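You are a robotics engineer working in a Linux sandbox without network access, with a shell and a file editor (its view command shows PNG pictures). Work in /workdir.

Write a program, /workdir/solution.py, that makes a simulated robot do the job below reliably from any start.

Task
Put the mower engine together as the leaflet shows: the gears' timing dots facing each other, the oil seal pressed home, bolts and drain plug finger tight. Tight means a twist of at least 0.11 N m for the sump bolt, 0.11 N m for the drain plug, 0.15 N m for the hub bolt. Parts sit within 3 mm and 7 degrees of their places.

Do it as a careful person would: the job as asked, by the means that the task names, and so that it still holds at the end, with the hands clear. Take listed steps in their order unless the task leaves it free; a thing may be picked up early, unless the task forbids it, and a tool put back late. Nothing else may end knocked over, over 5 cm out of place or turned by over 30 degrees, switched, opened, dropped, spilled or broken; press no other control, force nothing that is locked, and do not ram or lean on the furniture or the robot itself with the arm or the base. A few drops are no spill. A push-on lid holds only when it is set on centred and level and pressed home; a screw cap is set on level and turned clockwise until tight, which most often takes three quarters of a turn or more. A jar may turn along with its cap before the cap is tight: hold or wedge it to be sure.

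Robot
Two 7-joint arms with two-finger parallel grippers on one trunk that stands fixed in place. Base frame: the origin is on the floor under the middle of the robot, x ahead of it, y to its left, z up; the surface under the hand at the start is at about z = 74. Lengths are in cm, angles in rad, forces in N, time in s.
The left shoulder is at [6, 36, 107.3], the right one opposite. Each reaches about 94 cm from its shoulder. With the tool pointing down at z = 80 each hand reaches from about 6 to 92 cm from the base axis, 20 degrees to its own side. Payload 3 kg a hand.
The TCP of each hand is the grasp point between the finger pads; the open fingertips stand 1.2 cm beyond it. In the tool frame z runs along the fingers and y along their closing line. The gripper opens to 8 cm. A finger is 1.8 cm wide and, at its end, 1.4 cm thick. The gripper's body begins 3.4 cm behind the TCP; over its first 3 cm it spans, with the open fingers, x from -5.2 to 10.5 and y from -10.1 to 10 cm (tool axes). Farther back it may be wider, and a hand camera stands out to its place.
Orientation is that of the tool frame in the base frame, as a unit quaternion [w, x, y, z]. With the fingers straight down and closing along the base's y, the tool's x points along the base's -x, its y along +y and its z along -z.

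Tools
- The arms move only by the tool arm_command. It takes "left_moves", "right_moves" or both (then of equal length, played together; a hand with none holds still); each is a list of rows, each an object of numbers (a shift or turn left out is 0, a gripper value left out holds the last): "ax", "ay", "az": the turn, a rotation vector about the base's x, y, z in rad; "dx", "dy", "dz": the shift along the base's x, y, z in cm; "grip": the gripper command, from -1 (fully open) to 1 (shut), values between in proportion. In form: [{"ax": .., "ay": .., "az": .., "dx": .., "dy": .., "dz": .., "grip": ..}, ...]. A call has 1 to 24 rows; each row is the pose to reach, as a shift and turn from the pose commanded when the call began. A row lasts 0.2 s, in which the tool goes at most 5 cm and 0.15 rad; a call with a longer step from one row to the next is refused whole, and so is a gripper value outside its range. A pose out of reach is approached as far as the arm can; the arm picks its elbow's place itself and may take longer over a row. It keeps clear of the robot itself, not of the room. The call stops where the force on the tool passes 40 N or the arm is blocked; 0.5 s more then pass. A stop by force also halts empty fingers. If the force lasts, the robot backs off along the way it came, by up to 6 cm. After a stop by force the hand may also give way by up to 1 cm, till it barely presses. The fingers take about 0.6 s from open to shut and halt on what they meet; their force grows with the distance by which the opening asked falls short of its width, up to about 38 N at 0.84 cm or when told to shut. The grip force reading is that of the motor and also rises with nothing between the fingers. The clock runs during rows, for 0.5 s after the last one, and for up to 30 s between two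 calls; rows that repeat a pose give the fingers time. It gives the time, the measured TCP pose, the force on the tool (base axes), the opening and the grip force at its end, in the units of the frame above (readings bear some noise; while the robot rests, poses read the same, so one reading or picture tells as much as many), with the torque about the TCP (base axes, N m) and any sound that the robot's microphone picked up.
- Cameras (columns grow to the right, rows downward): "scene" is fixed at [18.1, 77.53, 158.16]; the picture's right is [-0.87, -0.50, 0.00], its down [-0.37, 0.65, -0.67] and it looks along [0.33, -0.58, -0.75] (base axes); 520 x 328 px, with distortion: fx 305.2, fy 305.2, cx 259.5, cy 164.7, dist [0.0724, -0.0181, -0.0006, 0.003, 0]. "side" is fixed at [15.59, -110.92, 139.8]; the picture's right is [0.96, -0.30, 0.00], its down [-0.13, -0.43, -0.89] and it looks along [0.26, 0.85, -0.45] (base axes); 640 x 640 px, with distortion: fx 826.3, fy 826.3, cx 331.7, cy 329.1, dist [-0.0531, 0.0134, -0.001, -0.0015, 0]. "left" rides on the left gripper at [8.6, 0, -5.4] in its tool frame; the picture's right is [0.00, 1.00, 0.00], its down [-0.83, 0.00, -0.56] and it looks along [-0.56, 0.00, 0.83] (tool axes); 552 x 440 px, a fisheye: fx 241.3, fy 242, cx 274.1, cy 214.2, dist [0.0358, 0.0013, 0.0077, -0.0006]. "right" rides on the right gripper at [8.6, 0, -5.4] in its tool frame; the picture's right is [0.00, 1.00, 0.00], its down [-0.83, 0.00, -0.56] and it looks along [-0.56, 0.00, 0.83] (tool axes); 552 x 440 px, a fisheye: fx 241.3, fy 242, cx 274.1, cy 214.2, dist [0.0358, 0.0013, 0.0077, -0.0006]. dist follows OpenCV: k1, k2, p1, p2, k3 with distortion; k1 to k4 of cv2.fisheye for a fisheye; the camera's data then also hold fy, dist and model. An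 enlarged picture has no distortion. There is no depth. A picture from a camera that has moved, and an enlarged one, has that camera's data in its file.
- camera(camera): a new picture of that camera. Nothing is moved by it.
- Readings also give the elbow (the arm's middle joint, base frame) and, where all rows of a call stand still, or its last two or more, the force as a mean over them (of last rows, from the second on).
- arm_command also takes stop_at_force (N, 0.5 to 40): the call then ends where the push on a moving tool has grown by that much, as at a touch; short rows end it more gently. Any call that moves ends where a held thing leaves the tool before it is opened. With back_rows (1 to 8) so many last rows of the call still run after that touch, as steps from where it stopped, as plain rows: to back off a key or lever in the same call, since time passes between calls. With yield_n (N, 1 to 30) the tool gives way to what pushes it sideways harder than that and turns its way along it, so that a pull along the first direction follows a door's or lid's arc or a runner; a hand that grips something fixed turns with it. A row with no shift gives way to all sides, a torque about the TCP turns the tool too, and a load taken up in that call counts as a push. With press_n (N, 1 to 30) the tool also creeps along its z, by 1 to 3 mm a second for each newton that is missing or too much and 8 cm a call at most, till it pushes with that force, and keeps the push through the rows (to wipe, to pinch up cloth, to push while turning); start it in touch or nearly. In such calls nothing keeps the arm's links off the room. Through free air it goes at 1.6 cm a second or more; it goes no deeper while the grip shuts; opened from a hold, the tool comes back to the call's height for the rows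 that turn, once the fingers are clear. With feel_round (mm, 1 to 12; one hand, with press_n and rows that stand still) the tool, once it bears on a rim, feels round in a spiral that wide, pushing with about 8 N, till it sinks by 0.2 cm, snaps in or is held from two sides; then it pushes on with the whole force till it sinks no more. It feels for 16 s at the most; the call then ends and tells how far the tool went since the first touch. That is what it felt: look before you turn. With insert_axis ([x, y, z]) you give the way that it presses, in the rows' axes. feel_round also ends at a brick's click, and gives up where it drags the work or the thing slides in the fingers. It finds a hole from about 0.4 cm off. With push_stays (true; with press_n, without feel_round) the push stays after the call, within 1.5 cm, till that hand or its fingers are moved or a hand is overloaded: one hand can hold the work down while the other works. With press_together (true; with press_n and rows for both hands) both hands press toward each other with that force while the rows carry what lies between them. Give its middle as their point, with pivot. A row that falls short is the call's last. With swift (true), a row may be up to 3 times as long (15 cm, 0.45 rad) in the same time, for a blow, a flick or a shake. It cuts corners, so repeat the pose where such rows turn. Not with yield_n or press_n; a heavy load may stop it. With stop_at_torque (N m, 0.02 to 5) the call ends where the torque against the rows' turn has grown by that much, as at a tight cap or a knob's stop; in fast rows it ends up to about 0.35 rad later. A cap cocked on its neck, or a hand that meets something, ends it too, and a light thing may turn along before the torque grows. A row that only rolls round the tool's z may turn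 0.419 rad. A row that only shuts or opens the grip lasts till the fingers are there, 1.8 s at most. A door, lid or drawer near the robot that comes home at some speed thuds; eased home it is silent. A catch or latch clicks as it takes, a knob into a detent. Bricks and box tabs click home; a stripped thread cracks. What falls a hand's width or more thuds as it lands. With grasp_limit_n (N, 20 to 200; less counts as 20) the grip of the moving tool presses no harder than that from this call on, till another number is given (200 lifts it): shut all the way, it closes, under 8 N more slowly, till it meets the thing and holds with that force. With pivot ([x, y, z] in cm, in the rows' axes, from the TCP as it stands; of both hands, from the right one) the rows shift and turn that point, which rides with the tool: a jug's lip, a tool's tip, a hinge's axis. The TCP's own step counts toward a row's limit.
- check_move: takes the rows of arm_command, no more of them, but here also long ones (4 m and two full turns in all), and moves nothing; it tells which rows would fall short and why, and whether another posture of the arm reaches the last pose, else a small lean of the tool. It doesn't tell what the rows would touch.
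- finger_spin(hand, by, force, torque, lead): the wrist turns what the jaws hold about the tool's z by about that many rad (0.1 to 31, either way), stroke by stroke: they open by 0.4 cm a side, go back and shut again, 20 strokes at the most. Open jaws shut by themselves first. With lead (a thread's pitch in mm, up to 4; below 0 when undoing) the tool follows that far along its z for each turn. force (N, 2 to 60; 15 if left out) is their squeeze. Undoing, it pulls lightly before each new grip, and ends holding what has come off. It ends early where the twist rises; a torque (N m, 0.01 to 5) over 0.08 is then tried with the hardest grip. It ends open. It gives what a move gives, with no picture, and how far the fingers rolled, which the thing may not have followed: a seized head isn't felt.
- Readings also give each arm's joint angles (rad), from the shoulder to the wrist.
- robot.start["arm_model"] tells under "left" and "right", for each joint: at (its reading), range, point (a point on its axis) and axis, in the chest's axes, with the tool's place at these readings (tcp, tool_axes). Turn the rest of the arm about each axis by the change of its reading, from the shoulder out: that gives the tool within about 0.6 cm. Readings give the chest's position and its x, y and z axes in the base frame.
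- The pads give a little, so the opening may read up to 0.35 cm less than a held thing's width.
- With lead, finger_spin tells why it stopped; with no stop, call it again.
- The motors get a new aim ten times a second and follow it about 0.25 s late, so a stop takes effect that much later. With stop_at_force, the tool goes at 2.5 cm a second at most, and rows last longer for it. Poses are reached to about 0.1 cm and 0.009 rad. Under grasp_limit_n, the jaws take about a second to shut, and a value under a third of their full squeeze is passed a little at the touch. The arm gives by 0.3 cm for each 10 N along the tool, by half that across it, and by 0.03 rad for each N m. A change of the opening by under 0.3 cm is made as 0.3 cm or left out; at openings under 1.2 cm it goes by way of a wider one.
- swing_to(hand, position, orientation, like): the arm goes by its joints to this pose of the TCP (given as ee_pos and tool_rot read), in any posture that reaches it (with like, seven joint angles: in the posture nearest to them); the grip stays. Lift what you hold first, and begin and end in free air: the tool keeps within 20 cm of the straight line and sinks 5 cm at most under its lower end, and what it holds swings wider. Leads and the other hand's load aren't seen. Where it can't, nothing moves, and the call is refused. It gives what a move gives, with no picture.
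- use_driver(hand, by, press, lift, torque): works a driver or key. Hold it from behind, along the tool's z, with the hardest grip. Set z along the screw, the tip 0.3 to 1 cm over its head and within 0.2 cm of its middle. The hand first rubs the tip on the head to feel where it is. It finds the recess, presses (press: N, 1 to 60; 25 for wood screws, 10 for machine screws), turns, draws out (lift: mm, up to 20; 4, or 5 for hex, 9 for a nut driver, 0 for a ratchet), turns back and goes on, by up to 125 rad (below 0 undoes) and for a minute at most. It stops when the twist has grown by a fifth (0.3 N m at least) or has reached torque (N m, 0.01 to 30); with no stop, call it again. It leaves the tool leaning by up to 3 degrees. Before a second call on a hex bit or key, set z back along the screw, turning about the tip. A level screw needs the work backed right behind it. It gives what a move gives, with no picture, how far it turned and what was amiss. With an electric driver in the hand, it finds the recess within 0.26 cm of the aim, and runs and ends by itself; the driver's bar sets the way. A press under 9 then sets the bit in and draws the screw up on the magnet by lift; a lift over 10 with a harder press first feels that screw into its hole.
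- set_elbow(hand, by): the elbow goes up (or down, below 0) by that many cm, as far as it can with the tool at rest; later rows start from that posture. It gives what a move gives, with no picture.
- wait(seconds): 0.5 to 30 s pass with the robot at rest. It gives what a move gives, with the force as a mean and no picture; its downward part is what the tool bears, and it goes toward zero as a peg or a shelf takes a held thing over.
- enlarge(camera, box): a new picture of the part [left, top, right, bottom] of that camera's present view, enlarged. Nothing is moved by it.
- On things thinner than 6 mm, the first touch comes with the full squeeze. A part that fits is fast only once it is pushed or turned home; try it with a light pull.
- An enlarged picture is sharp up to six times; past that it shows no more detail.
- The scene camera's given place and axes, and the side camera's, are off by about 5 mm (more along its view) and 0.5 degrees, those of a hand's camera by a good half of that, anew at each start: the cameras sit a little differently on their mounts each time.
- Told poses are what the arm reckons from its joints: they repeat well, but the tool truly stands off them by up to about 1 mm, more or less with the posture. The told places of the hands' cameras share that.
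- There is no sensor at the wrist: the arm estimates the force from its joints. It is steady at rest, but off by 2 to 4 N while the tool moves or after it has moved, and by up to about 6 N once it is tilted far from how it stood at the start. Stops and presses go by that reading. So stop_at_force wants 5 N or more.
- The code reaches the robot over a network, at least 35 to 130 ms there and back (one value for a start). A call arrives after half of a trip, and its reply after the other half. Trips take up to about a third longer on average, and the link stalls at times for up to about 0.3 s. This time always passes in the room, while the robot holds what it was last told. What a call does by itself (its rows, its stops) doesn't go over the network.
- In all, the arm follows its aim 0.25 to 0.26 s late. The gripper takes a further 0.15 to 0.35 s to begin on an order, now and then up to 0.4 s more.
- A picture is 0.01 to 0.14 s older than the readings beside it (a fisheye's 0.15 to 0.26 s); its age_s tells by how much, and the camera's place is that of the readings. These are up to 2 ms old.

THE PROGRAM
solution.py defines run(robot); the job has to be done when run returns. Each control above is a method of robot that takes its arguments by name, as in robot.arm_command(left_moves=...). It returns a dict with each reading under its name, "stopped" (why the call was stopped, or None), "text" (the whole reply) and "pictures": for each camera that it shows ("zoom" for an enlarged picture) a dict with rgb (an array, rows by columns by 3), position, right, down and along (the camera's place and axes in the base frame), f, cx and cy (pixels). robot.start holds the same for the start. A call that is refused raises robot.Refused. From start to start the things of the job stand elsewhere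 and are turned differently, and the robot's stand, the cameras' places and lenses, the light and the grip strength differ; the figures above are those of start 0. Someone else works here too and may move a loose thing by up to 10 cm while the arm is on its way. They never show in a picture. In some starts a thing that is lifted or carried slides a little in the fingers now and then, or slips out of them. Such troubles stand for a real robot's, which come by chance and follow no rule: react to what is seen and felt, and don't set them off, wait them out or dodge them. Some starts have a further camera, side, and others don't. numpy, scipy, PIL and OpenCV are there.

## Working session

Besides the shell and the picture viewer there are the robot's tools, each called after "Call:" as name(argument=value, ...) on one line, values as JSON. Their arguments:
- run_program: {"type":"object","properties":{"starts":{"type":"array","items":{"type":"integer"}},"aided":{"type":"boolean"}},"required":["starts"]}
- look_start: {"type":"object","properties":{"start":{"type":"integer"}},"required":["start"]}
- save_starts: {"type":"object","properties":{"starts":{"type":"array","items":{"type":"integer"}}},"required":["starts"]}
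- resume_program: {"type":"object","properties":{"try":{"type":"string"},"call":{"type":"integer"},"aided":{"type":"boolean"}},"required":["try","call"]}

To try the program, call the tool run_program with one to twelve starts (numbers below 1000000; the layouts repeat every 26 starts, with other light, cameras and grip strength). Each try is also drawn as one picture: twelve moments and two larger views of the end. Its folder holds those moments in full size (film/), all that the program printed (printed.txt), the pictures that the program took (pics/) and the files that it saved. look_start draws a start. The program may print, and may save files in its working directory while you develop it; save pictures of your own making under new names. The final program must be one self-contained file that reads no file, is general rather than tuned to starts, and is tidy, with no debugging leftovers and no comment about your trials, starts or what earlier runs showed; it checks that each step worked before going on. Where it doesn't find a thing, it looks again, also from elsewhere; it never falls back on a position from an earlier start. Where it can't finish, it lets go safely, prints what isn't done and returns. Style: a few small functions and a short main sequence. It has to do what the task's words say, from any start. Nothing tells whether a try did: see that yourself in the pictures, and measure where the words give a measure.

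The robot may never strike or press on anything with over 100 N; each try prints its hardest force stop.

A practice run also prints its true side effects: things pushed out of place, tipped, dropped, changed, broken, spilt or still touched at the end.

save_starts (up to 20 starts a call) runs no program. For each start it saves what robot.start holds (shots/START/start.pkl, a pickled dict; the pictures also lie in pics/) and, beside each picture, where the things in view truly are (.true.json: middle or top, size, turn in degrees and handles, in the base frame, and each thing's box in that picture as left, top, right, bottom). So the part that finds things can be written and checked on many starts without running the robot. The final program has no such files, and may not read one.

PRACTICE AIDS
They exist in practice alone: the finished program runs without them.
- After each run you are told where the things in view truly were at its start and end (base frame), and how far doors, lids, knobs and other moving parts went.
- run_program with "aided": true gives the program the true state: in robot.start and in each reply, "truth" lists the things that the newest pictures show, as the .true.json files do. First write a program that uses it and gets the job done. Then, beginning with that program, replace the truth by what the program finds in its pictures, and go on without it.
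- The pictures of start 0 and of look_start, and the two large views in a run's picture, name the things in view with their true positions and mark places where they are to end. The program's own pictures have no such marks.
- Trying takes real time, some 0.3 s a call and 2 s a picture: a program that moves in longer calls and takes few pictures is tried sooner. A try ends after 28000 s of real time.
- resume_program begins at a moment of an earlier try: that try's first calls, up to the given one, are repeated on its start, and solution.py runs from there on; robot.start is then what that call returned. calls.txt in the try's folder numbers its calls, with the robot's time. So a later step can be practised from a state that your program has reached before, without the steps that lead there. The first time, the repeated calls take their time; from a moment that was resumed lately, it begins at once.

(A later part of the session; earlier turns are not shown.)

```bash
cd /workdir; dev/lg 060_start104 545 660 '' 190 | head -150
```

```text
 546 t1248 wait r {'seconds': 0.5} -> [-22.94,-64.66,38.01] side -180 tilt 0.3 F[0.4,1.1,-0.3] o7.99 g0.1 w0
>> install 546 t1248 washer
>> approach 546 t1248 washer@[-12.1,-14.7,0.1] right cost 8.4 wNone o4.25 to [-8.1,24.0,0.0]/0
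 547 t1255 arm_c l 6x[0.0,0.0,7.05] -> [-16.8,-19.62,34.18] side 150 tilt 15.1 F[1.7,0.0,-1.2] o7.99 g0.1 w3
 548 t1259 swing l -> [-22.94,59.44,38.12] side -180 tilt 0.2 F[1.0,-1.0,-0.9] o7.99 g0.1 dq 0.03 w2
 549 t1262 swing r -> [-11.89,-15.33,33.97] side -74 tilt 2.8 F[-0.3,1.5,-0.7] o7.99 g0.0 dq 0.01 w1
 550 t1263 arm_c r 2x[0.0,0.0,0.0] g8.0 -> [-11.87,-15.38,33.99] side -75 tilt 2.8 F[-0.4,1.5,-0.8] o7.99 g0.1 w0
 552 t1265 arm_c r 8x[-0.0,-0.01,-21.66] -> [-11.85,-15.38,12.29] side -75 tilt 2.8 F[-1.9,1.8,0.2] o7.99 g0.2 w1
 fit_0553_001_washer share 0.27 at [-10.882 -13.921 -0.005] yaw -42.5 moved [ 0.023 0.053 -0.002]
Trouble: the washer is not where it was.
>> withdraw 553 t1265
 554 t1268 arm_c r 10x[0.0,0.0,21.67] -> [-11.84,-15.36,34.0] side -75 tilt 2.8 F[-1.3,0.6,-1.1] o7.99 g0.1 w1
>> take_stock 554 t1268
 555 t1270 swing r -> [-6.44,-35.09,33.93] side -150 tilt 0.1 F[-0.8,1.8,-0.2] o7.99 g0.1 dq 0.01 w1
 557 t1273 swing r -> [18.15,-35.07,33.97] side -90 tilt 15.0 F[-1.3,2.2,-0.4] o7.99 g0.0 dq 0.01 w1
 559 t1276 swing r -> [13.36,-5.62,33.99] side -60 tilt 15.2 F[0.0,2.2,-0.6] o7.99 g0.0 dq 0.01 w1
 561 t1279 swing r -> [-14.42,-1.92,34.03] side -90 tilt 15.0 F[0.2,1.9,-0.9] o7.99 g0.1 dq 0.11 w1
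 563 t1282 swing r -> [4.31,13.05,33.93] side -60 tilt 14.9 F[-0.3,1.5,-0.1] o7.99 g0.1 dq 0.03 w1
 564 t1283 arm_c r 5x[0.0,0.0,-7.0] g8.0 -> [4.3,13.05,27.0] side -60 tilt 14.9 F[-0.6,2.0,-0.6] o7.99 g0.1 w1
 566 t1285 arm_c r 6x[0.0,0.0,7.01] -> [4.27,13.04,34.0] side -60 tilt 14.9 F[-0.5,2.0,-2.1] o7.99 g0.0 w1
 567 t1288 swing r -> [0.07,14.19,33.99] side -150 tilt 14.8 F[1.5,2.8,-1.1] o7.99 g0.0 dq 0.04 w1
 568 t1290 arm_c r 5x[0.0,0.0,-7.0] g8.0 -> [-0.01,14.18,26.99] side -150 tilt 14.8 F[0.2,2.3,-0.2] o7.99 g0.0 w1
 570 t1292 arm_c r 6x[0.0,0.0,7.01] -> [0.01,14.16,33.96] side -150 tilt 15.0 F[0.2,2.1,-1.0] o7.99 g0.0 w1
 571 t1294 swing r -> [-3.62,0.45,33.95] side -150 tilt 15.0 F[0.2,1.9,0.1] o7.99 g0.0 dq 0.04 w1
 572 t1296 arm_c r 5x[0.0,0.0,-7.0] g8.0 -> [-3.57,0.48,26.99] side -150 tilt 15.0 F[0.1,1.2,-1.3] o7.99 g0.0 w1
 574 t1298 arm_c r 6x[0.0,0.0,6.99] -> [-3.61,0.5,34.02] side -150 tilt 15.0 F[-0.9,2.8,-1.4] o7.99 g0.0 w1
 575 t1300 swing r -> [7.53,-0.62,33.96] side -120 tilt 14.9 F[-1.1,2.0,-0.3] o7.99 g0.0 dq 0.02 w1
 576 t1302 arm_c r 5x[0.0,0.0,-7.0] g8.0 -> [7.46,-0.62,27.02] side -120 tilt 14.9 F[0.8,0.6,-0.7] o7.99 g0.1 w1
 578 t1304 arm_c r 6x[0.0,0.0,6.98] -> [7.48,-0.57,33.98] side -120 tilt 14.8 F[-0.9,1.3,-0.7] o7.99 g0.1 w1
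 579 t1307 swing r -> [-9.26,22.45,34.0] side -150 tilt 15.1 F[0.2,1.2,1.0] o7.99 g0.1 dq 0.06 w1
 581 t1312 swing r -> [9.21,13.58,33.97] side 30 tilt 15.0 F[-0.1,1.2,-0.7] o7.99 g0.1 dq 0.01 w2
 583 t1317 swing r -> [-22.94,-64.74,38.0] side 180 tilt 0.4 F[-0.2,1.9,-1.6] o7.99 g0.0 dq 0.03 w2
 584 t1320 swing l -> [17.16,41.74,34.11] side 90 tilt 14.9 F[0.9,-0.6,-0.8] o7.99 g0.0 dq 0.01 w1
 586 t1323 swing l -> [-5.07,45.87,34.09] side 150 tilt 0.1 F[0.9,-0.7,-1.1] o7.99 g0.2 dq 0.01 w1
 588 t1356 swing l -> [0.04,-2.08,34.09] side 150 tilt 14.9 F[0.7,-0.6,-0.7] o7.99 g0.0 dq 0.02 w11
 589 t1358 arm_c l 5x[0.0,0.0,-7.0] g8.0 -> [-0.03,-2.1,27.12] side 150 tilt 14.9 F[1.4,-1.1,-1.0] o7.99 g0.1 w1
 fit_0590_002_sumpbolt share 0.66 at [-13.865 -7.728 0.4 ] yaw -137.5 axis [ 0.513 -0.854 0.091] moved [0.088 0.104 0.051] turned [ 1.012 0.8 -3.069]
 fit_0590_003_sumpbolt share 0.66 at [-13.933 -7.777 0.361] yaw -133.0 axis [ 0.536 -0.837 0.113] moved [0.021 0.054 0.002] turned [ 0.064 -0.095 -1.427]
 fit_0590_004_sumpbolt share 0.65 at [-13.918 -7.815 0.268] yaw -125.6 axis [ 0.534 -0.816 0.222] moved [ 0.012 0.026 -0.052] turned [-0.453 -0.434 -0.827]
 fit_0590_005_sumpbolt share 0.66 at [-13.872 -7.737 0.36 ] yaw -137.6 axis [ 0.517 -0.849 0.113] moved [0.082 0.07 0.001] turned [-0.046 0.067 -2.724]
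 fit_0590_006_sumpbolt share 0.63 at [-13.953 -7.894 0.088] yaw -112.8 axis [ 0.524 -0.839 0.146] moved [-0.02 -0.057 -0.272] turned [-1.427 -1.263 -0.575]
 fit_0590_007_sumpbolt share 0.65 at [-13.872 -7.738 0.361] yaw -120.5 axis [ 0.517 -0.848 0.113] moved [0.061 0.1 0.002] turned [ 0.025 -0.039 -1.238]
 fit_0590_008_sumpbolt share 0.66 at [-13.874 -7.782 0.274] yaw -57.9 axis [ 0.536 -0.816 0.217] moved [-0.024 -0.034 -0.047] turned [-0.392 0.036 0.611]
 fit_0590_009_sumpbolt share 0.66 at [-13.872 -7.738 0.36 ] yaw -61.8 axis [ 0.517 -0.848 0.113] moved [ 0.001 -0.025 0.001] turned [-0.192 0.299 -1.293]
CONFIRM sump bolt@[-12.5,-9.9,0.7]/84L True halo 0.04
 591 t1366 arm_c l 6x[0.0,0.0,6.99] -> [0.02,-2.12,34.14] side 150 tilt 14.9 F[0.7,-0.4,-0.8] o7.99 g0.0 w3
 592 t1368 swing l -> [-11.96,6.83,34.13] side 150 tilt 14.9 F[0.6,-0.9,0.0] o7.99 g0.0 dq 0.03 w1
 593 t1370 arm_c l 5x[0.0,0.0,-7.0] g8.0 -> [-11.94,6.79,27.14] side 150 tilt 14.9 F[0.6,-0.8,-0.8] o7.99 g0.1 w1
 fit_0594_010_hubbolt share 0.79 at [-3.407 9.537 1.072] yaw 110.6 axis [-0.915 0.307 0.261] moved [-0.018 0.083 0.043] turned [ 4.939 -2.68 0.244]
 fit_0594_011_hubbolt share 0.76 at [-3.403 9.545 1.006] yaw 112.2 axis [-0.913 0.302 0.274] moved [-0.014 0.091 0.005] turned [ 5.21 -1.93 0.409]
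 fit_0594_012_hubbolt share 0.80 at [-3.405 9.545 1.075] yaw 108.7 axis [-0.916 0.305 0.261] moved [-0.016 0.09 0.087] turned [ 0.632 -1.172 1.665]
 fit_0594_013_hubbolt share 0.76 at [-3.406 9.547 1.003] yaw 110.1 axis [-0.912 0.303 0.275] moved [-0.017 0.092 0.002] turned [ 1.03 -0.382 1.641]
 fit_0594_014_hubbolt share 0.80 at [-3.407 9.553 1.09 ] yaw 108.4 axis [-0.917 0.301 0.26 ] moved [-0.004 0.007 0.084] turned [ 0.956 -1.179 -0.219]
 fit_0594_015_hubbolt share 0.77 at [-3.402 9.555 1.004] yaw 110.3 axis [-0.914 0.299 0.276] moved [0.002 0.01 0.003] turned [ 1.052 -0.349 -0.115]
 fit_0594_016_hubbolt share 0.80 at [-3.404 9.553 1.084] yaw 108.4 axis [-0.917 0.301 0.26 ] moved [-0.031 0.008 0.092] turned [ 0.95 -1.194 -0.21 ]
 fit_0594_017_hubbolt share 0.77 at [-3.402 9.554 1.004] yaw 110.3 axis [-0.914 0.299 0.276] moved [-0.028 0.009 0.002] turned [ 1.061 -0.351 -0.123]
CONFIRM hub bolt@[-4.9,10.1,1.5]/74L True halo 0.00
 595 t1378 arm_c l 6x[0.0,0.0,6.95] -> [-11.93,6.77,34.05] side 150 tilt 14.9 F[0.7,-0.3,-1.2] o7.99 g0.1 w3
 596 t1380 swing l -> [1.31,-11.34,34.09] side 120 tilt 14.9 F[1.1,-0.9,-0.3] o7.99 g0.0 dq 0.01 w1
 597 t1381 arm_c l 5x[0.0,0.0,-7.0] g8.0 -> [1.36,-11.22,27.07] side 120 tilt 15.0 F[0.7,-0.9,-0.7] o7.99 g0.1 w1
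 599 t1383 arm_c l 6x[0.0,0.0,7.01] -> [1.37,-11.19,34.12] side 120 tilt 15.0 F[0.8,-0.2,-1.0] o7.99 g0.1 w1
 600 t1386 swing l -> [-14.32,-20.58,34.04] side 180 tilt 14.9 F[0.7,-0.4,-1.1] o7.99 g0.0 dq 0.02 w1
 601 t1388 arm_c l 5x[0.0,0.0,-7.0] g8.0 -> [-14.34,-20.63,27.07] side 180 tilt 14.9 F[-0.1,-1.0,0.1] o7.99 g0.1 w1
EXAMINE 602 washer@[-10.0,-14.2,0.2] -> washer@[-10.1,-14.1,0.1] score 0.65 halo 0.02 
STOCK ['leaflet@[27.0,1.1,13.0]','gasket@[9.8,-29.0,1.3]','cover@[-5.7,39.8,2.6]','hub@[3.0,24.0,1.7]','pulley@[20.3,22.3,1.1]','seal@[17.4,-5.2,0.5]','drain plug@[-5.9,-37.3,4.7]','spool@[1
CHECKPOINT 602 {'after': 'stock'}
>> install 602 t1388 washer
>> approach 602 t1388 washer@[-10.1,-14.1,0.1] left cost 10.4 wNone o4.25 to [-8.1,24.0,0.0]/0
 603 t1396 arm_c l 6x[0.0,0.0,7.04] -> [-14.33,-20.57,34.12] side 180 tilt 14.8 F[0.6,-0.7,-1.0] o7.99 g0.0 w3
 604 t1398 swing l -> [-9.75,-14.71,34.07] side 114 tilt 0.9 F[0.8,-1.1,-0.9] o7.99 g0.1 dq 0.06 w1
 605 t1400 arm_c l 2x[0.0,0.0,0.0] g8.0 -> [-9.74,-14.71,34.08] side 114 tilt 1.0 F[1.1,-1.0,-0.6] o7.99 g0.0 w0
 606 t1402 arm_c l 8x[0.0,0.0,-21.7] -> [-9.74,-14.75,12.39] side 114 tilt 1.0 F[-0.4,-2.3,-0.8] o7.99 g0.1 w1
 fit_0607_019_washer share 0.83 at [-10.108 -14.097 -0.087] yaw -31.0 moved [-0.019 0.024 -0.051]
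 608 t1403 arm_c l 3x[-0.01,0.01,-1.31] -> [-9.77,-14.68,11.08] side 114 tilt 1.0 F[-0.1,-1.1,-1.0] o7.99 g0.0 w0
 609 t1407 arm_c l 9x[0.0,0.0,-6.26] {'saf': 10.0} -> [-9.78,-14.73,4.84] side 114 tilt 0.9 F[1.8,-0.8,0.0] o7.99 g0.1 w1
 fit_0610_020_washer share 0.85 at [-10.102 -14.125 -0.078] yaw -31.0 moved [0.006 0.031 0.009]
>> shift 610 t1407 washer@[-10.1,-14.1,0.1] left cost 10.4 wNone o4.25 to [-8.1,24.0,0.0]/0
>> pick 610 t1407 washer@[-10.1,-14.1,0.1] left cost 10.4 wNone o4.25 to [-8.1,24.0,0.0]/0
 611 t1408 arm_c l 2x[0.0,0.0,0.0] g4.2 -> [-9.78,-14.73,4.84] side 114 tilt 1.0 F[1.9,-0.9,-0.1] o4.21 g0.1 w1
 612 t1411 arm_c l 9x[-0.01,-0.02,-3.48] {'saf': 10.0} -> [-9.79,-14.74,1.34] side 114 tilt 0.9 F[1.1,-0.8,-0.9] o4.21 g0.2 w1
 613 t1412 arm_c l 2x[0.0,0.0,0.0] g0.0 {'grasp_limit_n': 200} -> [-9.79,-14.74,1.35] side 114 tilt 0.9 F[1.1,-0.9,-0.9] o3.62 g33.9 w2
>> set_down 613 t1412 
 614 t1416 arm_c l 8x[0.0,0.0,5.52] {'saf': 30} -> [-9.78,-14.71,6.89] side 114 tilt 0.9 F[1.7,-0.7,-0.8] o3.62 g34.6 w3
 615 t1422 arm_c l 6x[7.27,1.89,8.87,0.0,0.0,0.05] {'saf': 16} -> [-2.49,-12.87,15.72] side 117 tilt 1.0 F[2.4,-2.0,-0.8] o3.62 g33.9 w6
 616 t1426 arm_c l 5x[7.33,1.1,0.0,-0.0,0.0,0.04] {'saf': 16} -> [4.76,-11.71,15.72] side 119 tilt 0.9 F[1.6,-0.2,0.7] o3.62 g33.7 w4
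 617 t1430 arm_c l 5x[6.83,5.76,0.0,-0.0,0.0,0.04] {'saf': 16} -> [11.64,-6.0,15.75] side 122 tilt 0.9 F[0.6,-1.4,-0.7] o3.62 g34.0 w4
 618 t1435 arm_c l 6x[3.7,6.89,-4.59,-0.0,0.0,0.06] {'saf': 16} -> [15.35,0.92,11.18] side 126 tilt 0.9 F[0.5,-0.7,-0.7] o3.62 g33.6 w4
 619 t1439 arm_c l 5x[-2.46,6.86,0.27,-0.0,-0.0,0.09] {'saf': 16} -> [12.91,7.74,11.37] side 131 tilt 0.8 F[-0.1,-1.0,-0.8] o3.62 g33.8 w4
 620 t1443 arm_c l 5x[-5.68,6.88,0.0,0.0,-0.0,0.08] {'saf': 16} -> [7.24,14.64,11.46] side 135 tilt 1.1 F[1.6,-2.2,-0.8] o3.62 g33.8 w5
 621 t1448 arm_c l 5x[-7.33,3.92,-0.03,0.0,-0.0,0.08] {'saf': 16} -> [-0.14,18.54,11.39] side 140 tilt 0.9 F[1.2,-1.4,-0.2] o3.62 g34.0 w4
 622 t1453 arm_c l 6x[-7.33,5.04,-4.53,0.0,-0.0,0.08] {'saf': 16} -> [-7.45,23.61,6.85] side 144 tilt 1.0 F[1.8,-1.0,-0.3] o3.62 g34.1 w5
 623 t1455 arm_c l 6x[0.0,0.0,-3.44] {'saf': 10.0} -> [-7.45,23.56,3.42] side 144 tilt 1.0 F[1.9,-1.1,0.2] o3.62 g34.2 w2
 fit_0624_021_washer share 0.81 at [-8.035 23.855 1.976] yaw -0.9 axis [0. 0.002 1. ] moved [ 0.04 -0.075 -0.015]
 fit_0624_022_washer share 0.82 at [-8.045 23.861 1.978] yaw -0.9 axis [-0.005 -0.007 1. ] moved [ 0.029 -0.07 -0.013] turned [ 0.484 -0.284 0.001]
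 625 t1458 arm_c l 9x[-0.06,0.09,-1.9] {'saf': 10.0} -> [-7.52,23.7,1.52] side 144 tilt 1.1 F[0.6,0.2,0.4] o3.62 g33.8 w2
 626 t1459 arm_c l 2x[0.0,0.0,0.0] g5.1 -> [-7.52,23.71,1.52] side 144 tilt 1.1 F[0.5,-0.2,0.5] o5.1 g0.1 w1
 627 t1461 arm_c l 7x[-0.04,0.03,2.5] -> [-7.52,23.73,4.0] side 144 tilt 1.1 F[2.0,-1.1,-1.3] o5.1 g0.0 w1
 628 t1463 arm_c l 5x[0.0,0.02,6.98] g8.0 -> [-7.55,23.75,11.03] side 144 tilt 1.1 F[0.9,-1.6,-0.8] o7.99 g0.0 w2
 fit_0629_023_washer share 0.72 at [-8.166 24. -0.068] yaw -1.0 moved [-0.099 0.023 -0.068]
 fit_0629_024_washer share 0.73 at [-8.152 23.993 -0.105] yaw -1.0 moved [ 0.014 -0.007 -0.037]
>> approach 629 t1463 washer@[-8.2,24.0,0.0] right cost 6.3 w3.8 o4.7 to [0.0,0.0,9.2]/0
 630 t1466 arm_c l 10x[0.0,0.0,23.05] -> [-7.58,23.77,34.06] side 144 tilt 1.1 F[1.0,-0.1,-0.7] o7.99 g0.1 w1
 631 t1469 swing l -> [-22.95,59.4,38.08] side -180 tilt 0.3 F[1.4,-0.1,-0.3] o7.99 g0.0 dq 0.03 w1
 632 t1473 swing r -> [-8.45,24.02,33.98] side -1 tilt 49.9 F[-0.1,0.3,-1.0] o7.99 g0.0 dq 0.05 w2
 633 t1474 arm_c r 2x[0.0,0.0,0.0] g8.0 -> [-8.41,23.98,33.98] side -1 tilt 49.8 F[-0.2,0.1,-1.1] o7.99 g0.1 w0
 635 t1477 arm_c r 8x[0.02,0.01,-21.6] -> [-8.38,23.97,12.35] side -1 tilt 50.0 F[-1.4,0.5,-1.0] o7.99 g0.0 w1
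 fit_0636_025_washer share 0.71 at [-8.216 24.058 -0.143] yaw -1.0 moved [-0.064 0.065 -0.039]
 637 t1478 arm_c r 3x[-0.06,0.06,-1.41] -> [-8.49,24.01,11.0] side -1 tilt 50.0 F[-0.8,0.4,-1.6] o7.99 g0.0 w0
 638 t1481 arm_c r 9x[0.0,0.0,-6.13] {'saf': 10.0} -> [-8.49,24.06,4.86] side -1 tilt 50.0 F[-1.8,0.1,-0.7] o7.99 g0.1 w1
 fit_0639_026_washer share 0.69 at [-8.217 24.065 -0.136] yaw -1.0 moved [-0.001 -0.023 0.007]
>> pick 639 t1481 washer@[-8.2,24.1,0.0] right cost 6.3 w3.8 o4.7 to [0.0,0.0,9.2]/0
 640 t1483 arm_c r 2x[0.0,0.0,0.0] g4.7 -> [-8.49,24.06,4.87] side -1 tilt 50.0 F[-1.8,0.1,-0.7] o4.67 g0.1 w1
 641 t1485 arm_c r 9x[-0.02,0.01,-3.49] {'saf': 10.0} -> [-8.49,24.1,1.43] side -1 tilt 50.0 F[-0.8,0.4,2.2] o4.67 g0.1 w1
 642 t1487 arm_c r 2x[0.0,0.0,0.0] g0.0 {'grasp_limit_n': 200} -> [-8.5,24.08,1.43] side -1 tilt 50.1 F[-1.0,-0.9,3.1] o3.62 g33.8 w1
>> insert 642 t1487 right cost 6.3 w3.8 o4.7 to [0.0,0.0,9.2]/0
 643 t1490 arm_c r 7x[0.0,0.0,4.48] {'saf': 30} -> [-8.51,24.05,5.87] side -1 tilt 50.1 F[0.3,1.7,-1.4] o3.62 g33.8 w3
 644 t1496 arm_c r 16x[5.24,-7.17,6.92,0.3,0.12,-0.62] {'saf': 16} -> [-3.32,16.88,12.7] side -49 tilt 40.0 F[-0.8,2.0,-1.9] o3.62 g34.2 w5
 645 t1502 arm_c r 17x[2.63,-7.07,10.04,0.25,0.1,-0.68] {'saf': 16} -> [-0.61,9.77,22.83] side -88 tilt 27.6 F[-0.3,2.0,-1.3] o3.62 g33.9 w5
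 646 t1507 arm_c r 21x[0.27,-6.42,0.0,0.19,0.15,-0.87] {'saf': 16} -> [-0.31,3.41,22.8] side -134 tilt 15.9 F[-0.5,2.6,-0.7] o3.62 g33.9 w4
 647 t1511 arm_c r 20x[-0.62,-2.89,0.0,0.09,0.27,-0.85] {'saf': 16} -> [-0.98,0.52,22.85] side -180 tilt 27.4 F[1.2,0.6,-1.2] o3.62 g34.0 w4
 648 t1516 arm_c r 19x[1.26,-0.7,-0.22,0.08,0.42,-0.71] {'saf': 16} -> [0.27,-0.18,22.54] side 135 tilt 50.1 F[0.7,0.3,-0.8] o3.62 g34.0 w4
 649 t1518 arm_c r 5x[0.0,0.0,-2.07] {'saf': 10.0} -> [0.27,-0.22,20.5] side 135 tilt 50.1 F[0.3,-0.1,-1.2] o3.62 g33.8 w2
 fit_0650_027_washer share 0.85 at [ 0.071 -0.081 19.027] yaw 135.1 axis [-0. -0.002 1. ] moved [ 0.032 -0. 0.093]
 fit_0650_028_washer share 0.86 at [ 0.067 -0.071 19.061] yaw 135.1 axis [ 0.012 -0.022 1. ] moved [0.027 0.009 0.127] turned [1.116 0.687 0.003]
 fit_0652_029_case share 0.86 at [0.074 0.011 0.049] yaw 0.2 moved [-0.006 0.011 0.049]
 653 t1519 arm_c r 3x[0.03,0.02,-0.42] {'saf': 16} -> [0.29,-0.22,20.06] side 135 tilt 50.1 F[0.4,0.5,-1.7] o3.62 g34.2 w1
 654 t1525 arm_c r 24x[0.0,0.0,-5.41] {'saf': 10} -> [0.3,-0.19,14.64] side 135 tilt 50.1 F[1.0,0.3,0.2] o3.62 g34.4 w5
 655 t1529 arm_c r 18x[0.0,0.0,-3.94] {'saf': 10} -> [0.28,-0.17,10.71] side 135 tilt 50.1 F[1.1,0.7,-1.6] o3.62 g33.9 w4
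 656 t1530 arm_c r 2x[0.0,0.0,0.0] g4.6 -> [0.28,-0.17,10.72] side 135 tilt 50.1 F[1.1,0.7,-1.4] o4.62 g0.0 w1
 657 t1532 arm_c r 7x[0.01,-0.06,2.5] -> [0.3,-0.25,13.24] side 135 tilt 50.1 F[-0.2,1.5,-2.7] o4.62 g0.1 w1
>> gauge 657 t1532 washer@[0.0,0.0,9.4] 1.50
 fit_0659_030_case share 0.83 at [0.05 0.005 0.028] yaw 0.2 moved [-0.03 0.005 0.028]
 fit_0659_031_washer share 0.90 at [ 0.083 -0.03 9.167] yaw 0.2 moved [ 0.033 -0.035 -0.061]
GAUGE washer -0.06 z 9.14 share 0.90
CHECKPOINT 659 {'after': ['washer']}
SUM 659 ['Trouble: the washer is not where it was.']
```

View /workdir/runs/060_start104/film.png

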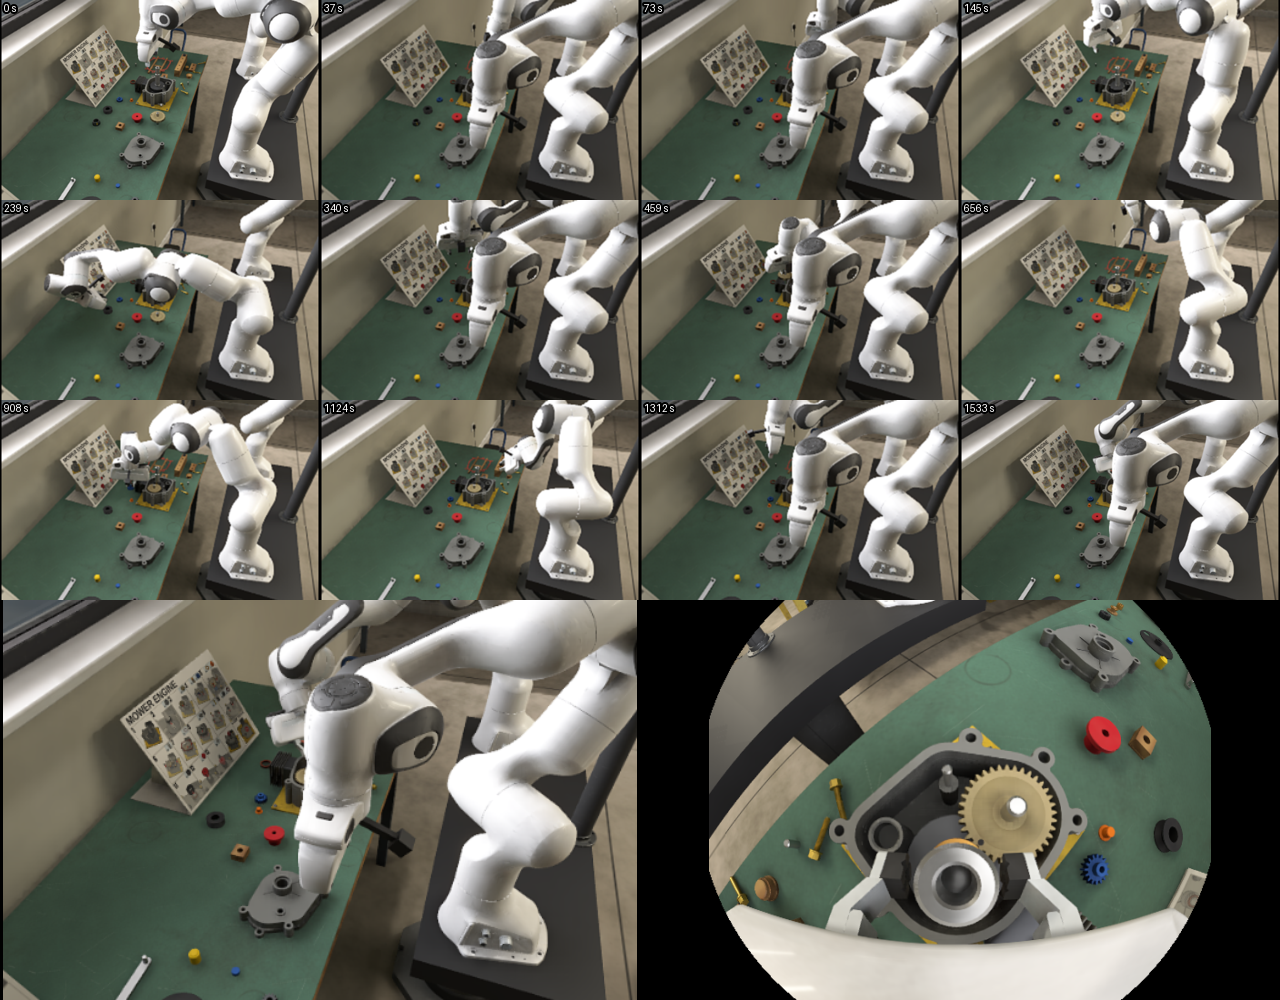

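```bash
cd /workdir && cat src/d_arms.py src/f_handling.py
```

```text
# ----------------------------------------------------------------------------------------- arms

DOWN = pose(axes=np.diag([-1., 1., -1.]))
CAMERA_PLACE = (8.6, 0, -5.4)
FOREARM = np.array([(0, 2, 6), (.06, -3.5, 5.6), (0, -8, 5.7), (.18, -8.5, 4.7), (.34, -8, 4.7), (.5, -4, 5.5), (.62, 0, 6)])


class Trouble(Exception):
    """A step went wrong; the text says how."""


class Refusal(Trouble):
    """The robot did not take a call."""


class Arm:
    """The kinematics of one arm, for many postures at once."""

    def __init__(self, start, name):
        model, chest = start['arm_model'][name], pose(start['chest position'], np.array(start['chest axes']).T)
        self.zero, self.range = np.array(model['at']), np.array(model['range'])
        self.points, self.axes = carry(chest, model['point']), unit(np.array(model['axis']) @ chest[:3, :3].T)
        self.tool = chest @ pose(model['tcp'], np.array(model['tool_axes']).T)
        self.shoulder = self.points[0]
        self.other_shoulder = disc(23, 0, 200, at=self.shoulder[:2] * (1, -1))

    def forward(self, joints):
        frames = np.tile(np.eye(4), (len(joints), 1, 1))
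        points, axes = np.zeros((2, len(joints), 7, 3))
        for k in range(7):
            axes[:, k] = frames[:, :3, :3] @ self.axes[k]
            points[:, k] = frames[:, :3, :3] @ self.points[k] + frames[:, :3, 3]
            frames[:, :3, 3] -= points[:, k]
            frames[:, :3] = turn(axes[:, k] * (joints[:, k] - self.zero[k])[:, None]) @ frames[:, :3]
            frames[:, :3, 3] += points[:, k]
        return frames @ self.tool, points, axes

    def solve(self, goals, joints, rounds=30):
        """Postures for the goals from the given ones, and their strain (inf where none is found)."""
        low, high = (self.range + [.1, -.1]).T
        for step in range(rounds + 1):
            tools, points, axes = self.forward(joints)
            error = np.c_[(goals[:, :3, 3] - tools[:, :3, 3]) / 30,
                          Rotation.from_matrix(goals[:, :3, :3] @ tools[:, :3, :3].mT).as_rotvec()]
            pinch = np.maximum(0, low + .4 - joints) - np.maximum(0, joints - high + .4)
            if step == rounds:
                strain = 4 * (pinch ** 2).sum(1) + .3 * joints[:, 2] ** 2 + .1 * joints[:, 4] ** 2
                return joints, np.where((norm(error, axis=1) < .004) & (joints[:, 3] > .35), strain, np.inf)
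            rates = np.concatenate([np.cross(axes, tools[:, None, :3, 3] - points) / 30, axes], 2).mT
            ease = (pinch - joints * [0, 0, .15, 0, .05, 0, 0]) * (step < rounds - 8)
            rest = error - (rates @ ease[..., None])[..., 0]
            change = ease + (rates.mT @ np.linalg.solve(rates @ rates.mT + 1e-3 * np.eye(6), rest[..., None]))[..., 0]
            joints = np.clip(joints + change / np.maximum(1, 2.5 * abs(change).max(1, keepdims=True)), low, high)

    def postures(self, goals):
        """The easiest posture for each goal, and its strain."""
        seeds = np.tile([0, .3, 0, 1.7, 0, 1.2, 0], (3, len(goals), 1))
        seeds[..., 0] = np.arctan2(*(goals[:, 1::-1, 3] - self.shoulder[1::-1]).T) * self.axes[0, 2]
        seeds[..., 6] = np.array([-2.7, -.8, 1.1])[:, None]
        joints, strain = self.solve(np.tile(goals, (3, 1, 1)), seeds.reshape(-1, 7))
        best = strain.reshape(3, -1).argmin(0) * len(goals) + np.arange(len(goals))
        return joints[best], strain[best]

    def balls(self, joints):
        """Centres of the balls that fill the FOREARM: each lies a share of the way to the elbow, and outwards."""
        _, points, axes = self.forward(joints)
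        elbow, wrist, across = points[:, 3], points[:, 4], axes[:, 5] * np.sign(self.shoulder[1])
        return np.stack([wrist + share * (elbow - wrist) + side * across for share, side, _ in FOREARM], 1)


class Hand:
    """One arm with its gripper and camera."""

    def __init__(self, robot, name, readings):
        self.robot, self.name, self.readings = robot, name, readings
        self.arm, self.mount = Arm(robot.start, name), np.zeros(6)
        self.lens = {key: value for key, value in robot.start['pictures'][name].items() if key != 'rgb'}
        self.size = np.array(robot.start['pictures'][name]['rgb'].shape[1::-1])
        self.offset, told = np.zeros(3), View(self.lens, self.mount).told
        self.offset = told[:3, 3] - carry(self.tool, CAMERA_PLACE)
        self.camera, self.aim = inv(self.tool) @ told, self.tool
        self.load = self.grasp = self.origin = None
        self.snapped = False

    def call(self, control, **arguments):
        try:
            reply = getattr(self.robot, control)(**arguments)
        except self.robot.Refused as refusal:
            raise Refusal(f'{control} was refused: {refusal}') from refusal
        self.readings.update(reply)
        self.snapped |= 'snap' in reply['text'].partition('heard')[2]
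        if self.load and 'left the tool' in str(reply.get('stopped')):
            self.aim, self.origin = self.tool, None
            raise Trouble(f'the {self.load.kind} slipped out')
        return reply

    def reading(self, name):
        return np.array(self.readings[f'{self.name}_{name}'])

    @property
    def tool(self):
        """The tool's pose, as the camera's told place has it."""
        axes = Rotation.from_quat(np.roll(self.reading('tool_rot'), -1)).as_matrix()
        return pose(self.reading('ee_pos') + self.offset, axes)

    @property
    def opening(self):
        return float(self.reading('opening'))

    def way_to(self, goal):
        """The shift and turn from the commanded pose to a goal."""
        return np.r_[(goal - self.aim)[:3, 3], rotation_between(self.aim, goal)]

    def note_aim(self, aim, reply):
        """Keep track of the commanded pose; it is the measured one after a hard stop or where the arm fell short."""
        lost = 'measured one' in reply['text'] or 'out of reach' in reply['text'] or not close(aim, self.tool, 1, .1)
        self.aim = self.tool if lost else aim
        return not reply['stopped']

    def send(self, steps, grip=None, **options):
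        """Play rows of shift and turn; returns whether nothing stopped them."""
        rows = [dict(zip(('dx', 'dy', 'dz', 'ax', 'ay', 'az'), map(float, step))) for step in steps]
        if grip is not None:
            for row, opening in zip(rows, np.broadcast_to(grip, len(rows))):
                row['grip'] = float(np.clip(1 - opening / 4, -1, 1))
        reply, way = self.call('arm_command', **{self.name + '_moves': rows}, **options), steps[-1]
        if reply['stopped']:
            along = way * np.repeat((1, 400), 3)
            way = way * (self.way_to(self.tool) @ along) / (way @ along + 1e-9)
        aim = shifted(turned(self.aim, way[3:], self.aim[:3, 3]), way[:3])
        return self.note_aim(self.tool if 'press_n' in options else aim, reply)

    def grip(self, opening, **options):
        self.send(np.zeros((2, 6)), opening, **options)

    def move(self, goal, guard=None, stride=3., **options):
        """Go straight to a pose; a guard stops at that force. Returns whether nothing stopped it."""
        way = self.way_to(goal)
        count = math.ceil(max(norm(way[:3]) / stride, norm(way[3:]) / (.05 if guard else .12), 1))
        if guard:
            options['stop_at_force'] = guard
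        for done in range(0, count, 22):
            shares = np.minimum(np.arange(1, min(22, count - done) + 3), min(22, count - done)) / count
            if not self.send(shares[:, None] * way, **options):
                return False
        return True

    def creep(self, goal, guard=10., stride=1.):
        """A guarded move that goes on as long as it gains ground. Returns the distance still to go."""
        left = math.inf
        for _ in range(6):
            free = self.move(goal, guard, stride)
            before, left = left, norm(goal[:3, 3] - self.tool[:3, 3])
            if free or left < .05 or left > before - .08:
                break
        return left

    def press(self, force, rows=12, way=(0, 0, 0)):
        """Push straight down, on the spot or along a way, giving way to the sides; the push stays on afterwards."""
        steps = np.outer(np.arange(1, rows + 1) / rows, np.r_[way, 0, 0, 0])
        self.send(steps, press_n=force, yield_n=10 if steps.any() else 2, insert_axis=[0, 0, -1])

    def stroke(self, start, opening, angle, **options):
        """Let go, roll back to the start pose, grip and roll clockwise; returns the angle that it got round."""
        roll, rest = np.r_[0, 0, 0, self.aim[:3, 2]], self.way_to(start)
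        back = rest @ roll
        rows = [0 * roll, *np.outer(np.linspace(0, back, math.ceil(abs(back) / .41) + 1)[1:], roll), rest, rest]
        if not self.send(rows, [opening] * (len(rows) - 1) + [0], grasp_limit_n=200):
            raise Trouble('the hand met something as it turned')
        rows = np.outer(np.linspace(0, angle, math.ceil(angle / .41) + 1)[1:], np.r_[0, 0, 0, self.aim[:3, 2]])
        self.send(rows, **options)
        return rotation_between(start, self.aim) @ start[:3, 2]

    def twist(self, opening, back):
        """Roll back open, grip, roll a little clockwise, hold and let go; returns the torque that the thing withstood."""
        angles = np.r_[0, -back, -back, -back, .07 - back, [.14 - back] * 3]
        self.send(np.outer(angles, np.r_[0, 0, 0, self.aim[:3, 2]]), [opening] * 3 + [0] * 5)
        held = self.reading('ft_torque')
        self.grip(opening)
        return (self.reading('ft_torque') - held) @ self.aim[:3, 2]

    def swing(self, goal, joints):
        """Go to a pose by the joints; returns whether nothing stopped it, or None where the arm finds no way."""
        turn_to = np.roll(Rotation.from_matrix(goal[:3, :3]).as_quat(), 1)
        with contextlib.suppress(Refusal):
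            return self.note_aim(goal, self.call('swing_to', hand=self.name, position=(goal[:3, 3] - self.offset).tolist(),
                                                 orientation=turn_to.tolist(), like=joints.tolist()))

    def glide(self, goal, joints):
        """A guarded move that ends in a swing if the arm can't go straight; returns whether it got there."""
        return self.move(goal, 16) and (close(goal, self.tool, .6, .06) or self.swing(goal, joints))

    def view_from(self, tool):
        """What the camera would see from a pose of the tool; it has no picture."""
        camera = tool @ self.camera
        axes = dict(zip(('right', 'down', 'along', 'position'), camera[:3].T))
        return View({**self.lens, **axes}, self.mount, [(Model(HAND_BODY + fingers(self.opening)), tool)])

    def framed(self, pixels):
        """Which pixels lie in the part of the picture that the hand leaves free."""
        return (pixels > 10).all(-1) & (pixels < (self.size[0] - 10, self.lens['cy'] + 70)).all(-1)

    def look(self, points=None):
        """An enlarged picture that takes in the points, or else the whole picture."""
        aim = self.view_from(self.tool)
        if points is None:
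            picture = self.call('camera', camera=self.name)['pictures'][self.name]
        else:
            pixels = np.clip(aim.pixels(points), 20, (self.size[0] - 20, self.lens['cy'] + 135))
            half = np.clip(np.ptp(pixels, axis=0).max() / 2, 46, 170)
            middle = np.clip((pixels.min(0) + pixels.max(0)) / 2, half, self.size - half)
            frame = np.r_[middle - half, middle + half].astype(int).tolist()
            picture = self.call('enlarge', camera=self.name, box=frame)['pictures']['zoom']
        drift = picture['position'] - carry(self.tool, CAMERA_PLACE)
        self.offset, self.aim = self.offset + drift, shifted(self.aim, drift / 2)
        return View(picture, self.mount, self.view_from(self.tool).screens)


# ------------------------------------------------------------------------------------- handling

Dot = collections.namedtuple('Dot', 'place weights contrast')
DOTS = {'crank gear': Dot((0, 1.75, 1.2), (0, 1, -1), .15), 'camshaft': Dot((0, -3.05, 5.8), (-1, 0, 0), .12)}


def rise(scene, hand):
    gap = scene.level + CRUISE - hand.tool[2, 3]
    if gap > 1:
        lifts = np.minimum([.4, 1, 2, 3.5, 6, *range(9, int(gap) + 8, 4)], gap)
        hand.send(np.outer(lifts[:np.argmax(lifts) + 1], [0, 0, 1, 0, 0, 0]))


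def cruise(scene, hand, goal, joints):
    """Swing to a pose high above the bench; in stages, if the arm can't do it at once."""
    arrived = hand.swing(goal, joints)
    if arrived is None:
        postures = np.linspace(hand.reading('joint angles'), joints, 5)[1:]
        tools = hand.arm.forward(postures)[0]
        tools[:, 2, 3], tools[-1] = np.maximum(tools[:, 2, 3], scene.level + CRUISE), goal
        arrived = all(map(hand.swing, tools, hand.arm.solve(tools, postures)[0]))
    if not arrived:
        raise Trouble('the arm did not get there')


def park(scene, hand):
    goal = pose((30, math.copysign(62, hand.arm.shoulder[1]), scene.level + CRUISE + 4)) @ DOWN
    if norm(goal[:3, 3] - hand.tool[:3, 3]) > 3:
        rise(scene, hand)
        cruise(scene, hand, goal, hand.arm.postures(goal[None])[0][0])


def fly(scene, hand, tool, joints):
    """Bring a hand to cruising height above a pose; the other hand makes room first."""
    rise(scene, hand)
    for other in scene.hands:
        if other is not hand:
            park(scene, other)
    cruise(scene, hand, scene.perch(hand, tool), joints)


def headroom(scene, hand, tool, room):
    """How far above a pose the hand has to be to have that much room all round."""
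    skin = hand_skin(round(hand.opening, 1))
    return lift_needed(scene.blocks(), spread(tool[None], skin), skin[:, 3] + room)[0]


def lower(scene, hand, goal, opening=None):
    """Down to a pose: briskly through free air, guarded near things and with a load."""
    brisk = max(scene.level + 11 - goal[2, 3], headroom(scene, hand, goal, 2))
    if not hand.load and hand.tool[2, 3] > goal[2, 3] + brisk + 1:
        hand.move(raised(goal, brisk), stride=4, grip=opening)
    elif opening:
        hand.grip(opening)
    if norm(goal[:3, 3] - hand.tool[:3, 3]) > .15 and hand.creep(goal) > .3:
        raise Trouble('the hand met something on its way down')


def leanings(model, frame, floor):
    """The frame of a lying thing with one end or the other propped up."""
    middle, skin = carry(frame, model.height / 2 * Z), model.skin(.5)
    frames = np.array([turned(frame, pitch * laid(frame)[:3, 1], middle) for pitch in np.linspace(-.6, .6, 13)])
    return raised(frames, floor - spread(frames, skin)[..., 2].min(1))


def fit_tumbled(thing, views, frame, floor, reach, screens):
    """Refine the frame of a thing that isn't upright; at rest on the floor, if that fits about as well."""
    model, spin, along = thing.model, .08 * (not thing.round), flat(0, 0, floor, heading(frame[:3, 2]))
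    centre, tilt = model.height / 2 * Z, min(model.rests, key=lambda tilt: abs(tilt - tilt_of(frame)))
    rest = along @ model.tipped(tilt) @ inv(laid(frame)) @ frame
    rest = shifted(rest, (carry(frame, centre) - carry(rest, centre)) * [1, 1, 0])
    axes, level = laid(frame)[:3, [2, 1, 0]], np.c_[np.eye(3), rest[:3, 2], Y, Z]
    frame, share = refine(model, views, frame, (.2, .2, .15, spin, .05, .05), reach, screens, axes, centre)
    rest, other = refine(model, views, rest, (.2, .2, .02, spin, 0, .05), reach + .1, screens, level, centre)
    return rest if other > share - .06 else frame, max(share, other)


def locate(scene, thing, views, span=1., sweep=None, propped=True):
    """Fit a resting thing to the pictures, within span of its known place; returns the share of edges that fit."""
    model, screens, floor = thing.model, scene.screens(thing), scene.floor(thing.foot)
    tilted = math.sin(tilt_of(thing.frame)) > .1
    sweep = sweep or min(.3, span / model.radius / 4 * (1 + 2 * tilted))
    angles = np.linspace(-sweep, sweep, max(7, int(sweep / .05))) if tilted or not thing.round else [0]
    frames = [turned(thing.frame, angle * Z, thing.middle) for angle in angles]
    steps, reach = np.linspace(-span, span, 21), max(.12, span / 6)
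    starts = [likeliest(model, views, frames, grid(steps, steps, [0]), span / 10, screens, .03 / span)]
    if thing.lying and propped:
        frames = [turned(frame, angle * Z, thing.middle) for frame in leanings(model, starts[0], floor) for angle in (-.08, 0, .08)]
        starts.append(likeliest(model, views, frames, grid(*[np.linspace(-1, 1, 17)] * 2, [0]), .12, screens, .02))
    fits = []
    for handicap, frame in zip((0, .04), starts):
        if thing.kind in THREADED:
            frame = likeliest(model, views, thing.rolls(frame), grid(*[steps[9:12]] * 2, [0]), span / 10, screens)
        frame, share = (refine(model, views, frame, (.2, .2, .05, 0, 0, .08 * (not thing.round)), reach, screens)
                        if thing.upright else fit_tumbled(thing, views, frame, floor, reach, screens))
        fits.append((share - handicap, laid(frame) if thing.lying else frame))
    share, frame = max(fits, key=lambda fit: fit[0])
    thing.frame = frame if share > .35 else thing.frame
    return share


def shows(scene, thing, view):
    """The share of a thing's edges that a picture has where they are expected; None if the thing is hidden."""
    points, normals = view.model_edges(thing.model, thing.frame, scene.screens(thing))
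    if len(points) > 20:
        return view.match(view.pixels(points), normals, max(2., .1 * view.scale(thing.place)))[1].mean()
    return None


def read_dot(scene, thing, views):
    """Turn a gear's frame by whole teeth to where its timing dot shows; returns whether it shows."""
    dot = DOTS[thing.kind]
    frames = thing.frame @ spins(next(prism.count for prism in thing.model.prisms if isinstance(prism, Gear)))
    points, contrast, weight = spread(frames, dot.place + grid(*[(-.07, .07)] * 2, [0])), 0, 1e-9
    for view in views:
        seen = view.sees(points.mean(1) + .1 * Z, scene.screens()) * view.scale(thing.place)
        tone = np.log(view.sample(view.pixels(points)).mean(1)) @ dot.weights
        contrast, weight = contrast + seen * (tone - np.maximum(np.roll(tone, 2), np.roll(tone, -2))), weight + seen
    contrast = contrast / weight + np.zeros(len(frames))
    second, best = np.argsort(contrast)[-2:]
    clear = contrast[best] > max(dot.contrast, 1.6 * contrast[second])
    thing.frame = frames[best * clear]
    return clear


def route(scene, hand, goal, joints, berth, behind):
    """Tool poses and postures on the way to a goal: inside the bench's edges, a berth from the engine, perhaps behind it."""
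    postures = np.linspace(hand.reading('joint angles'), hand.arm.solve(goal[None], joints[None])[0][0], 200)
    middle = carry(scene.bench, ENGINE_MIDDLE)[:2]
    places = hand.arm.forward(postures)[0][:, :2, 3] - middle
    abreast = np.clip(abs(places[:, 1]).argmin(), 50, 150)
    places += np.outer(np.interp(range(200), (0, abreast, 199), (0, behind, 0)), (berth + 3, 0) - places[abreast])
    skirting = unit(places) * np.maximum(norm(places, axis=1, keepdims=True), berth) + middle
    skirting = np.clip(skirting, scene.bare.min(0)[:2] + 1, scene.bare.max(0)[:2] - 1)
    places = np.r_[places[:1] + middle, skirting, places[-1:] + middle]
    line = np.c_[places, np.r_[postures[:1], postures, postures[-1:]]]
    lengths = np.r_[0, np.cumsum(abs(np.diff(line, axis=0) / (8, 8, *[.5] * 7)).max(1) + 1e-6)]
    shares = np.linspace(0, 1, 1 + math.ceil(lengths[-1]))
    line = np.array([np.interp(shares * lengths[-1], lengths, column) for column in line.T]).T
    tools = hand.arm.forward(line[:, 2:])[0]
    tools[:, :3, 3] = np.c_[line[:, :2], np.interp(shares, (0, 1), (hand.aim[2, 3], goal[2, 3]))]
    tools[0], tools[-1] = hand.aim, goal
    return tools, hand.arm.solve(tools, line[:, 2:])[0]


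def skim(scene, hand, tools, postures, margin):
    """The same way, as low as the things under it allow; gives the postures' strain too."""
    passed = np.array([part_way(*ends, share) for ends in itertools.pairwise(tools) for share in np.linspace(0, 1, 7)])
    balls = hand.arm.balls(np.linspace(postures[:-1], postures[1:], 7, axis=1).reshape(-1, 7))
    points = np.r_[hand_skin(round(hand.opening, 1))[:, :3], carry(inv(hand.grasp), hand.load.model.skin(.8))]
    blocks, sunk = [box(-200, 200, -200, 200, 0, scene.level + 1.5), *scene.blocks()], passed[:, 2, 3] - scene.level
    lifts = np.maximum(lift_needed(blocks, spread(raised(passed, -sunk), points), np.full(len(points), margin)),
                       lift_needed(blocks, balls - sunk[:, None, None] * Z, FOREARM[:, 2] + 1))
    heights = scene.level + lifts.reshape(-1, 7).max(1)
    tools = raised(tools, np.maximum(np.r_[heights, tools[-1, 2, 3]], np.r_[tools[0, 2, 3], heights]) - tools[:, 2, 3])
    return tools, *hand.arm.solve(tools, postures)


def hazard(scene, way):
    """How readily a thing that slips on a way would be lost; from high up it may bounce over the near edge of the bench."""
    places = way[0][:, :3, 3] - (scene.bare[:, 0].min() - 7, 0, scene.level)
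    inland, _, height = (places[1:] + places[:-1]).T
    return norm(np.diff(places, axis=0), axis=1) @ (.04 + np.exp(-3 * inland / height))


def waypoints(scene, hand, frame, joints, tries):
    """A way for the held thing to above a frame: low and round the engine at first, higher and straighter on later tries."""
    central, margin = norm((frame - scene.bench)[:2, 3]) < 1, 1.8 + hand.load.model.radius / 6 + 2.2 * tries
    for berth in (15, 11, 0)[2 if central else tries:]:
        ways = [skim(scene, hand, *route(scene, hand, frame @ hand.grasp, joints, berth, behind), margin)
                for behind in range(1 + (berth == 15))]
        for tools, postures, strain in sorted(ways, key=functools.partial(hazard, scene)):
            strain += crowding([hand.arm.other_shoulder], hand.arm.balls(postures), FOREARM[:, 2])
            if strain.max() < 2 + 2 * strain[[0, -1]].max() < np.inf and abs(np.diff(postures, axis=0)).max() < .8:
                return tools, postures
    return tools, postures


def ferry(scene, hand, frame, joints):
    """Carry the held thing to above a frame; where it doesn't get on, go back a little and try another way."""
    for tries in range(3):
        hand.creep(waypoints(scene, hand, frame, joints, tries)[0][0], 30)
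        if hand.load.model.radius > 5 or tries:
            regard(scene, hand)
        for tool, posture in zip(*waypoints(scene, hand, frame, joints, tries)):
            before = hand.aim
            if not close(tool, before, .2, .02) and not hand.glide(tool, posture):
                hand.creep(before, 20)
                break
        else:
            return
    raise Trouble(f'the {hand.load.kind} met something on its way')


def regard(scene, hand):
    """Look at the held thing, and note how it sits in the fingers."""
    thing, grasp = hand.load, hand.grasp
    thing.frame, model = hand.tool @ inv(grasp), thing.model
    view, screens, centre = hand.look(thing.corners(.8)), scene.screens(), grasp[:3, 3]
    views = [view.reddened() if thing.kind == 'gasket' else view]
    side, up = hand.tool[:3, 1], thing.frame[:3, 2]
    axes, spin = np.c_[unit(np.cross(side, up)), side, up], .06 * (not thing.round)

    def fitted(frame, tilt, handicap):
        slack = (.15, .06, .1, .4 * tilt, tilt, spin)
        frame, share = refine(model, views, frame, slack, .15 + model.radius * tilt, screens, axes, centre)
        return share - handicap, frame

    shifts = grid(np.linspace(-.3, .3, 7), np.linspace(-.15, .15, 5), (-.1, 0, .1)) @ axes.T
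    near = likeliest(model, views, thing.rolls(thing.frame), shifts, .1, screens, .2)
    fits = [fitted(near, 0, 0), fitted(near, .06, .06)]
    if max(fit[0] for fit in fits) < .7 or model.height > 3 * model.radius:
        turns = grid([0], np.linspace(-.6, .6, 17), np.linspace(-.18, .18, 9) if model.radius > 5 else [0]) @ axes.T
        frames = [turned(frame, vector, hand.tool[:3, 3]) for vector in turns for frame in thing.rolls(thing.frame)]
        shifts = grid(np.linspace(-.6, .6, 9), [0], np.linspace(-1.2, .3, 11)) @ axes.T
        fits.append(fitted(likeliest(model, views, frames, shifts, .15 + model.radius / 50, screens), .06, .07))
    share, frame = max(fits, key=lambda fit: fit[0])
    thing.frame = frame
    if share < .35:
        raise Trouble(f'the {thing.kind} is not seen in the hand')
    hand.grasp = inv(thing.frame) @ hand.tool


def sight_case(scene, hand, near):
    """How far from its known place this hand sees the engine round a point, and the pictures."""
    views = [hand.look(), hand.look(near + 4 * grid((-1, 1), (-1, 1), (0,)))]
    target = next((thing for thing in scene.things if thing.kind == 'cover' and thing.seated), scene.case)
    screens = scene.screens(target) + ([(hand.load.model, hand.load.frame)] if hand.load else [])
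    shifts = grid(*[np.linspace(-.4, .4, 11)] * 2, (-.12, 0, .12))
    frame = likeliest(target.model, views, [target.frame], shifts, .08, screens, .1)
    frame, share = refine(target.model, views, frame, (.1, .1, .06, 0, 0, 0), .12, screens)
    return (frame[:3, 3] - target.place) * (share > .3), views
```

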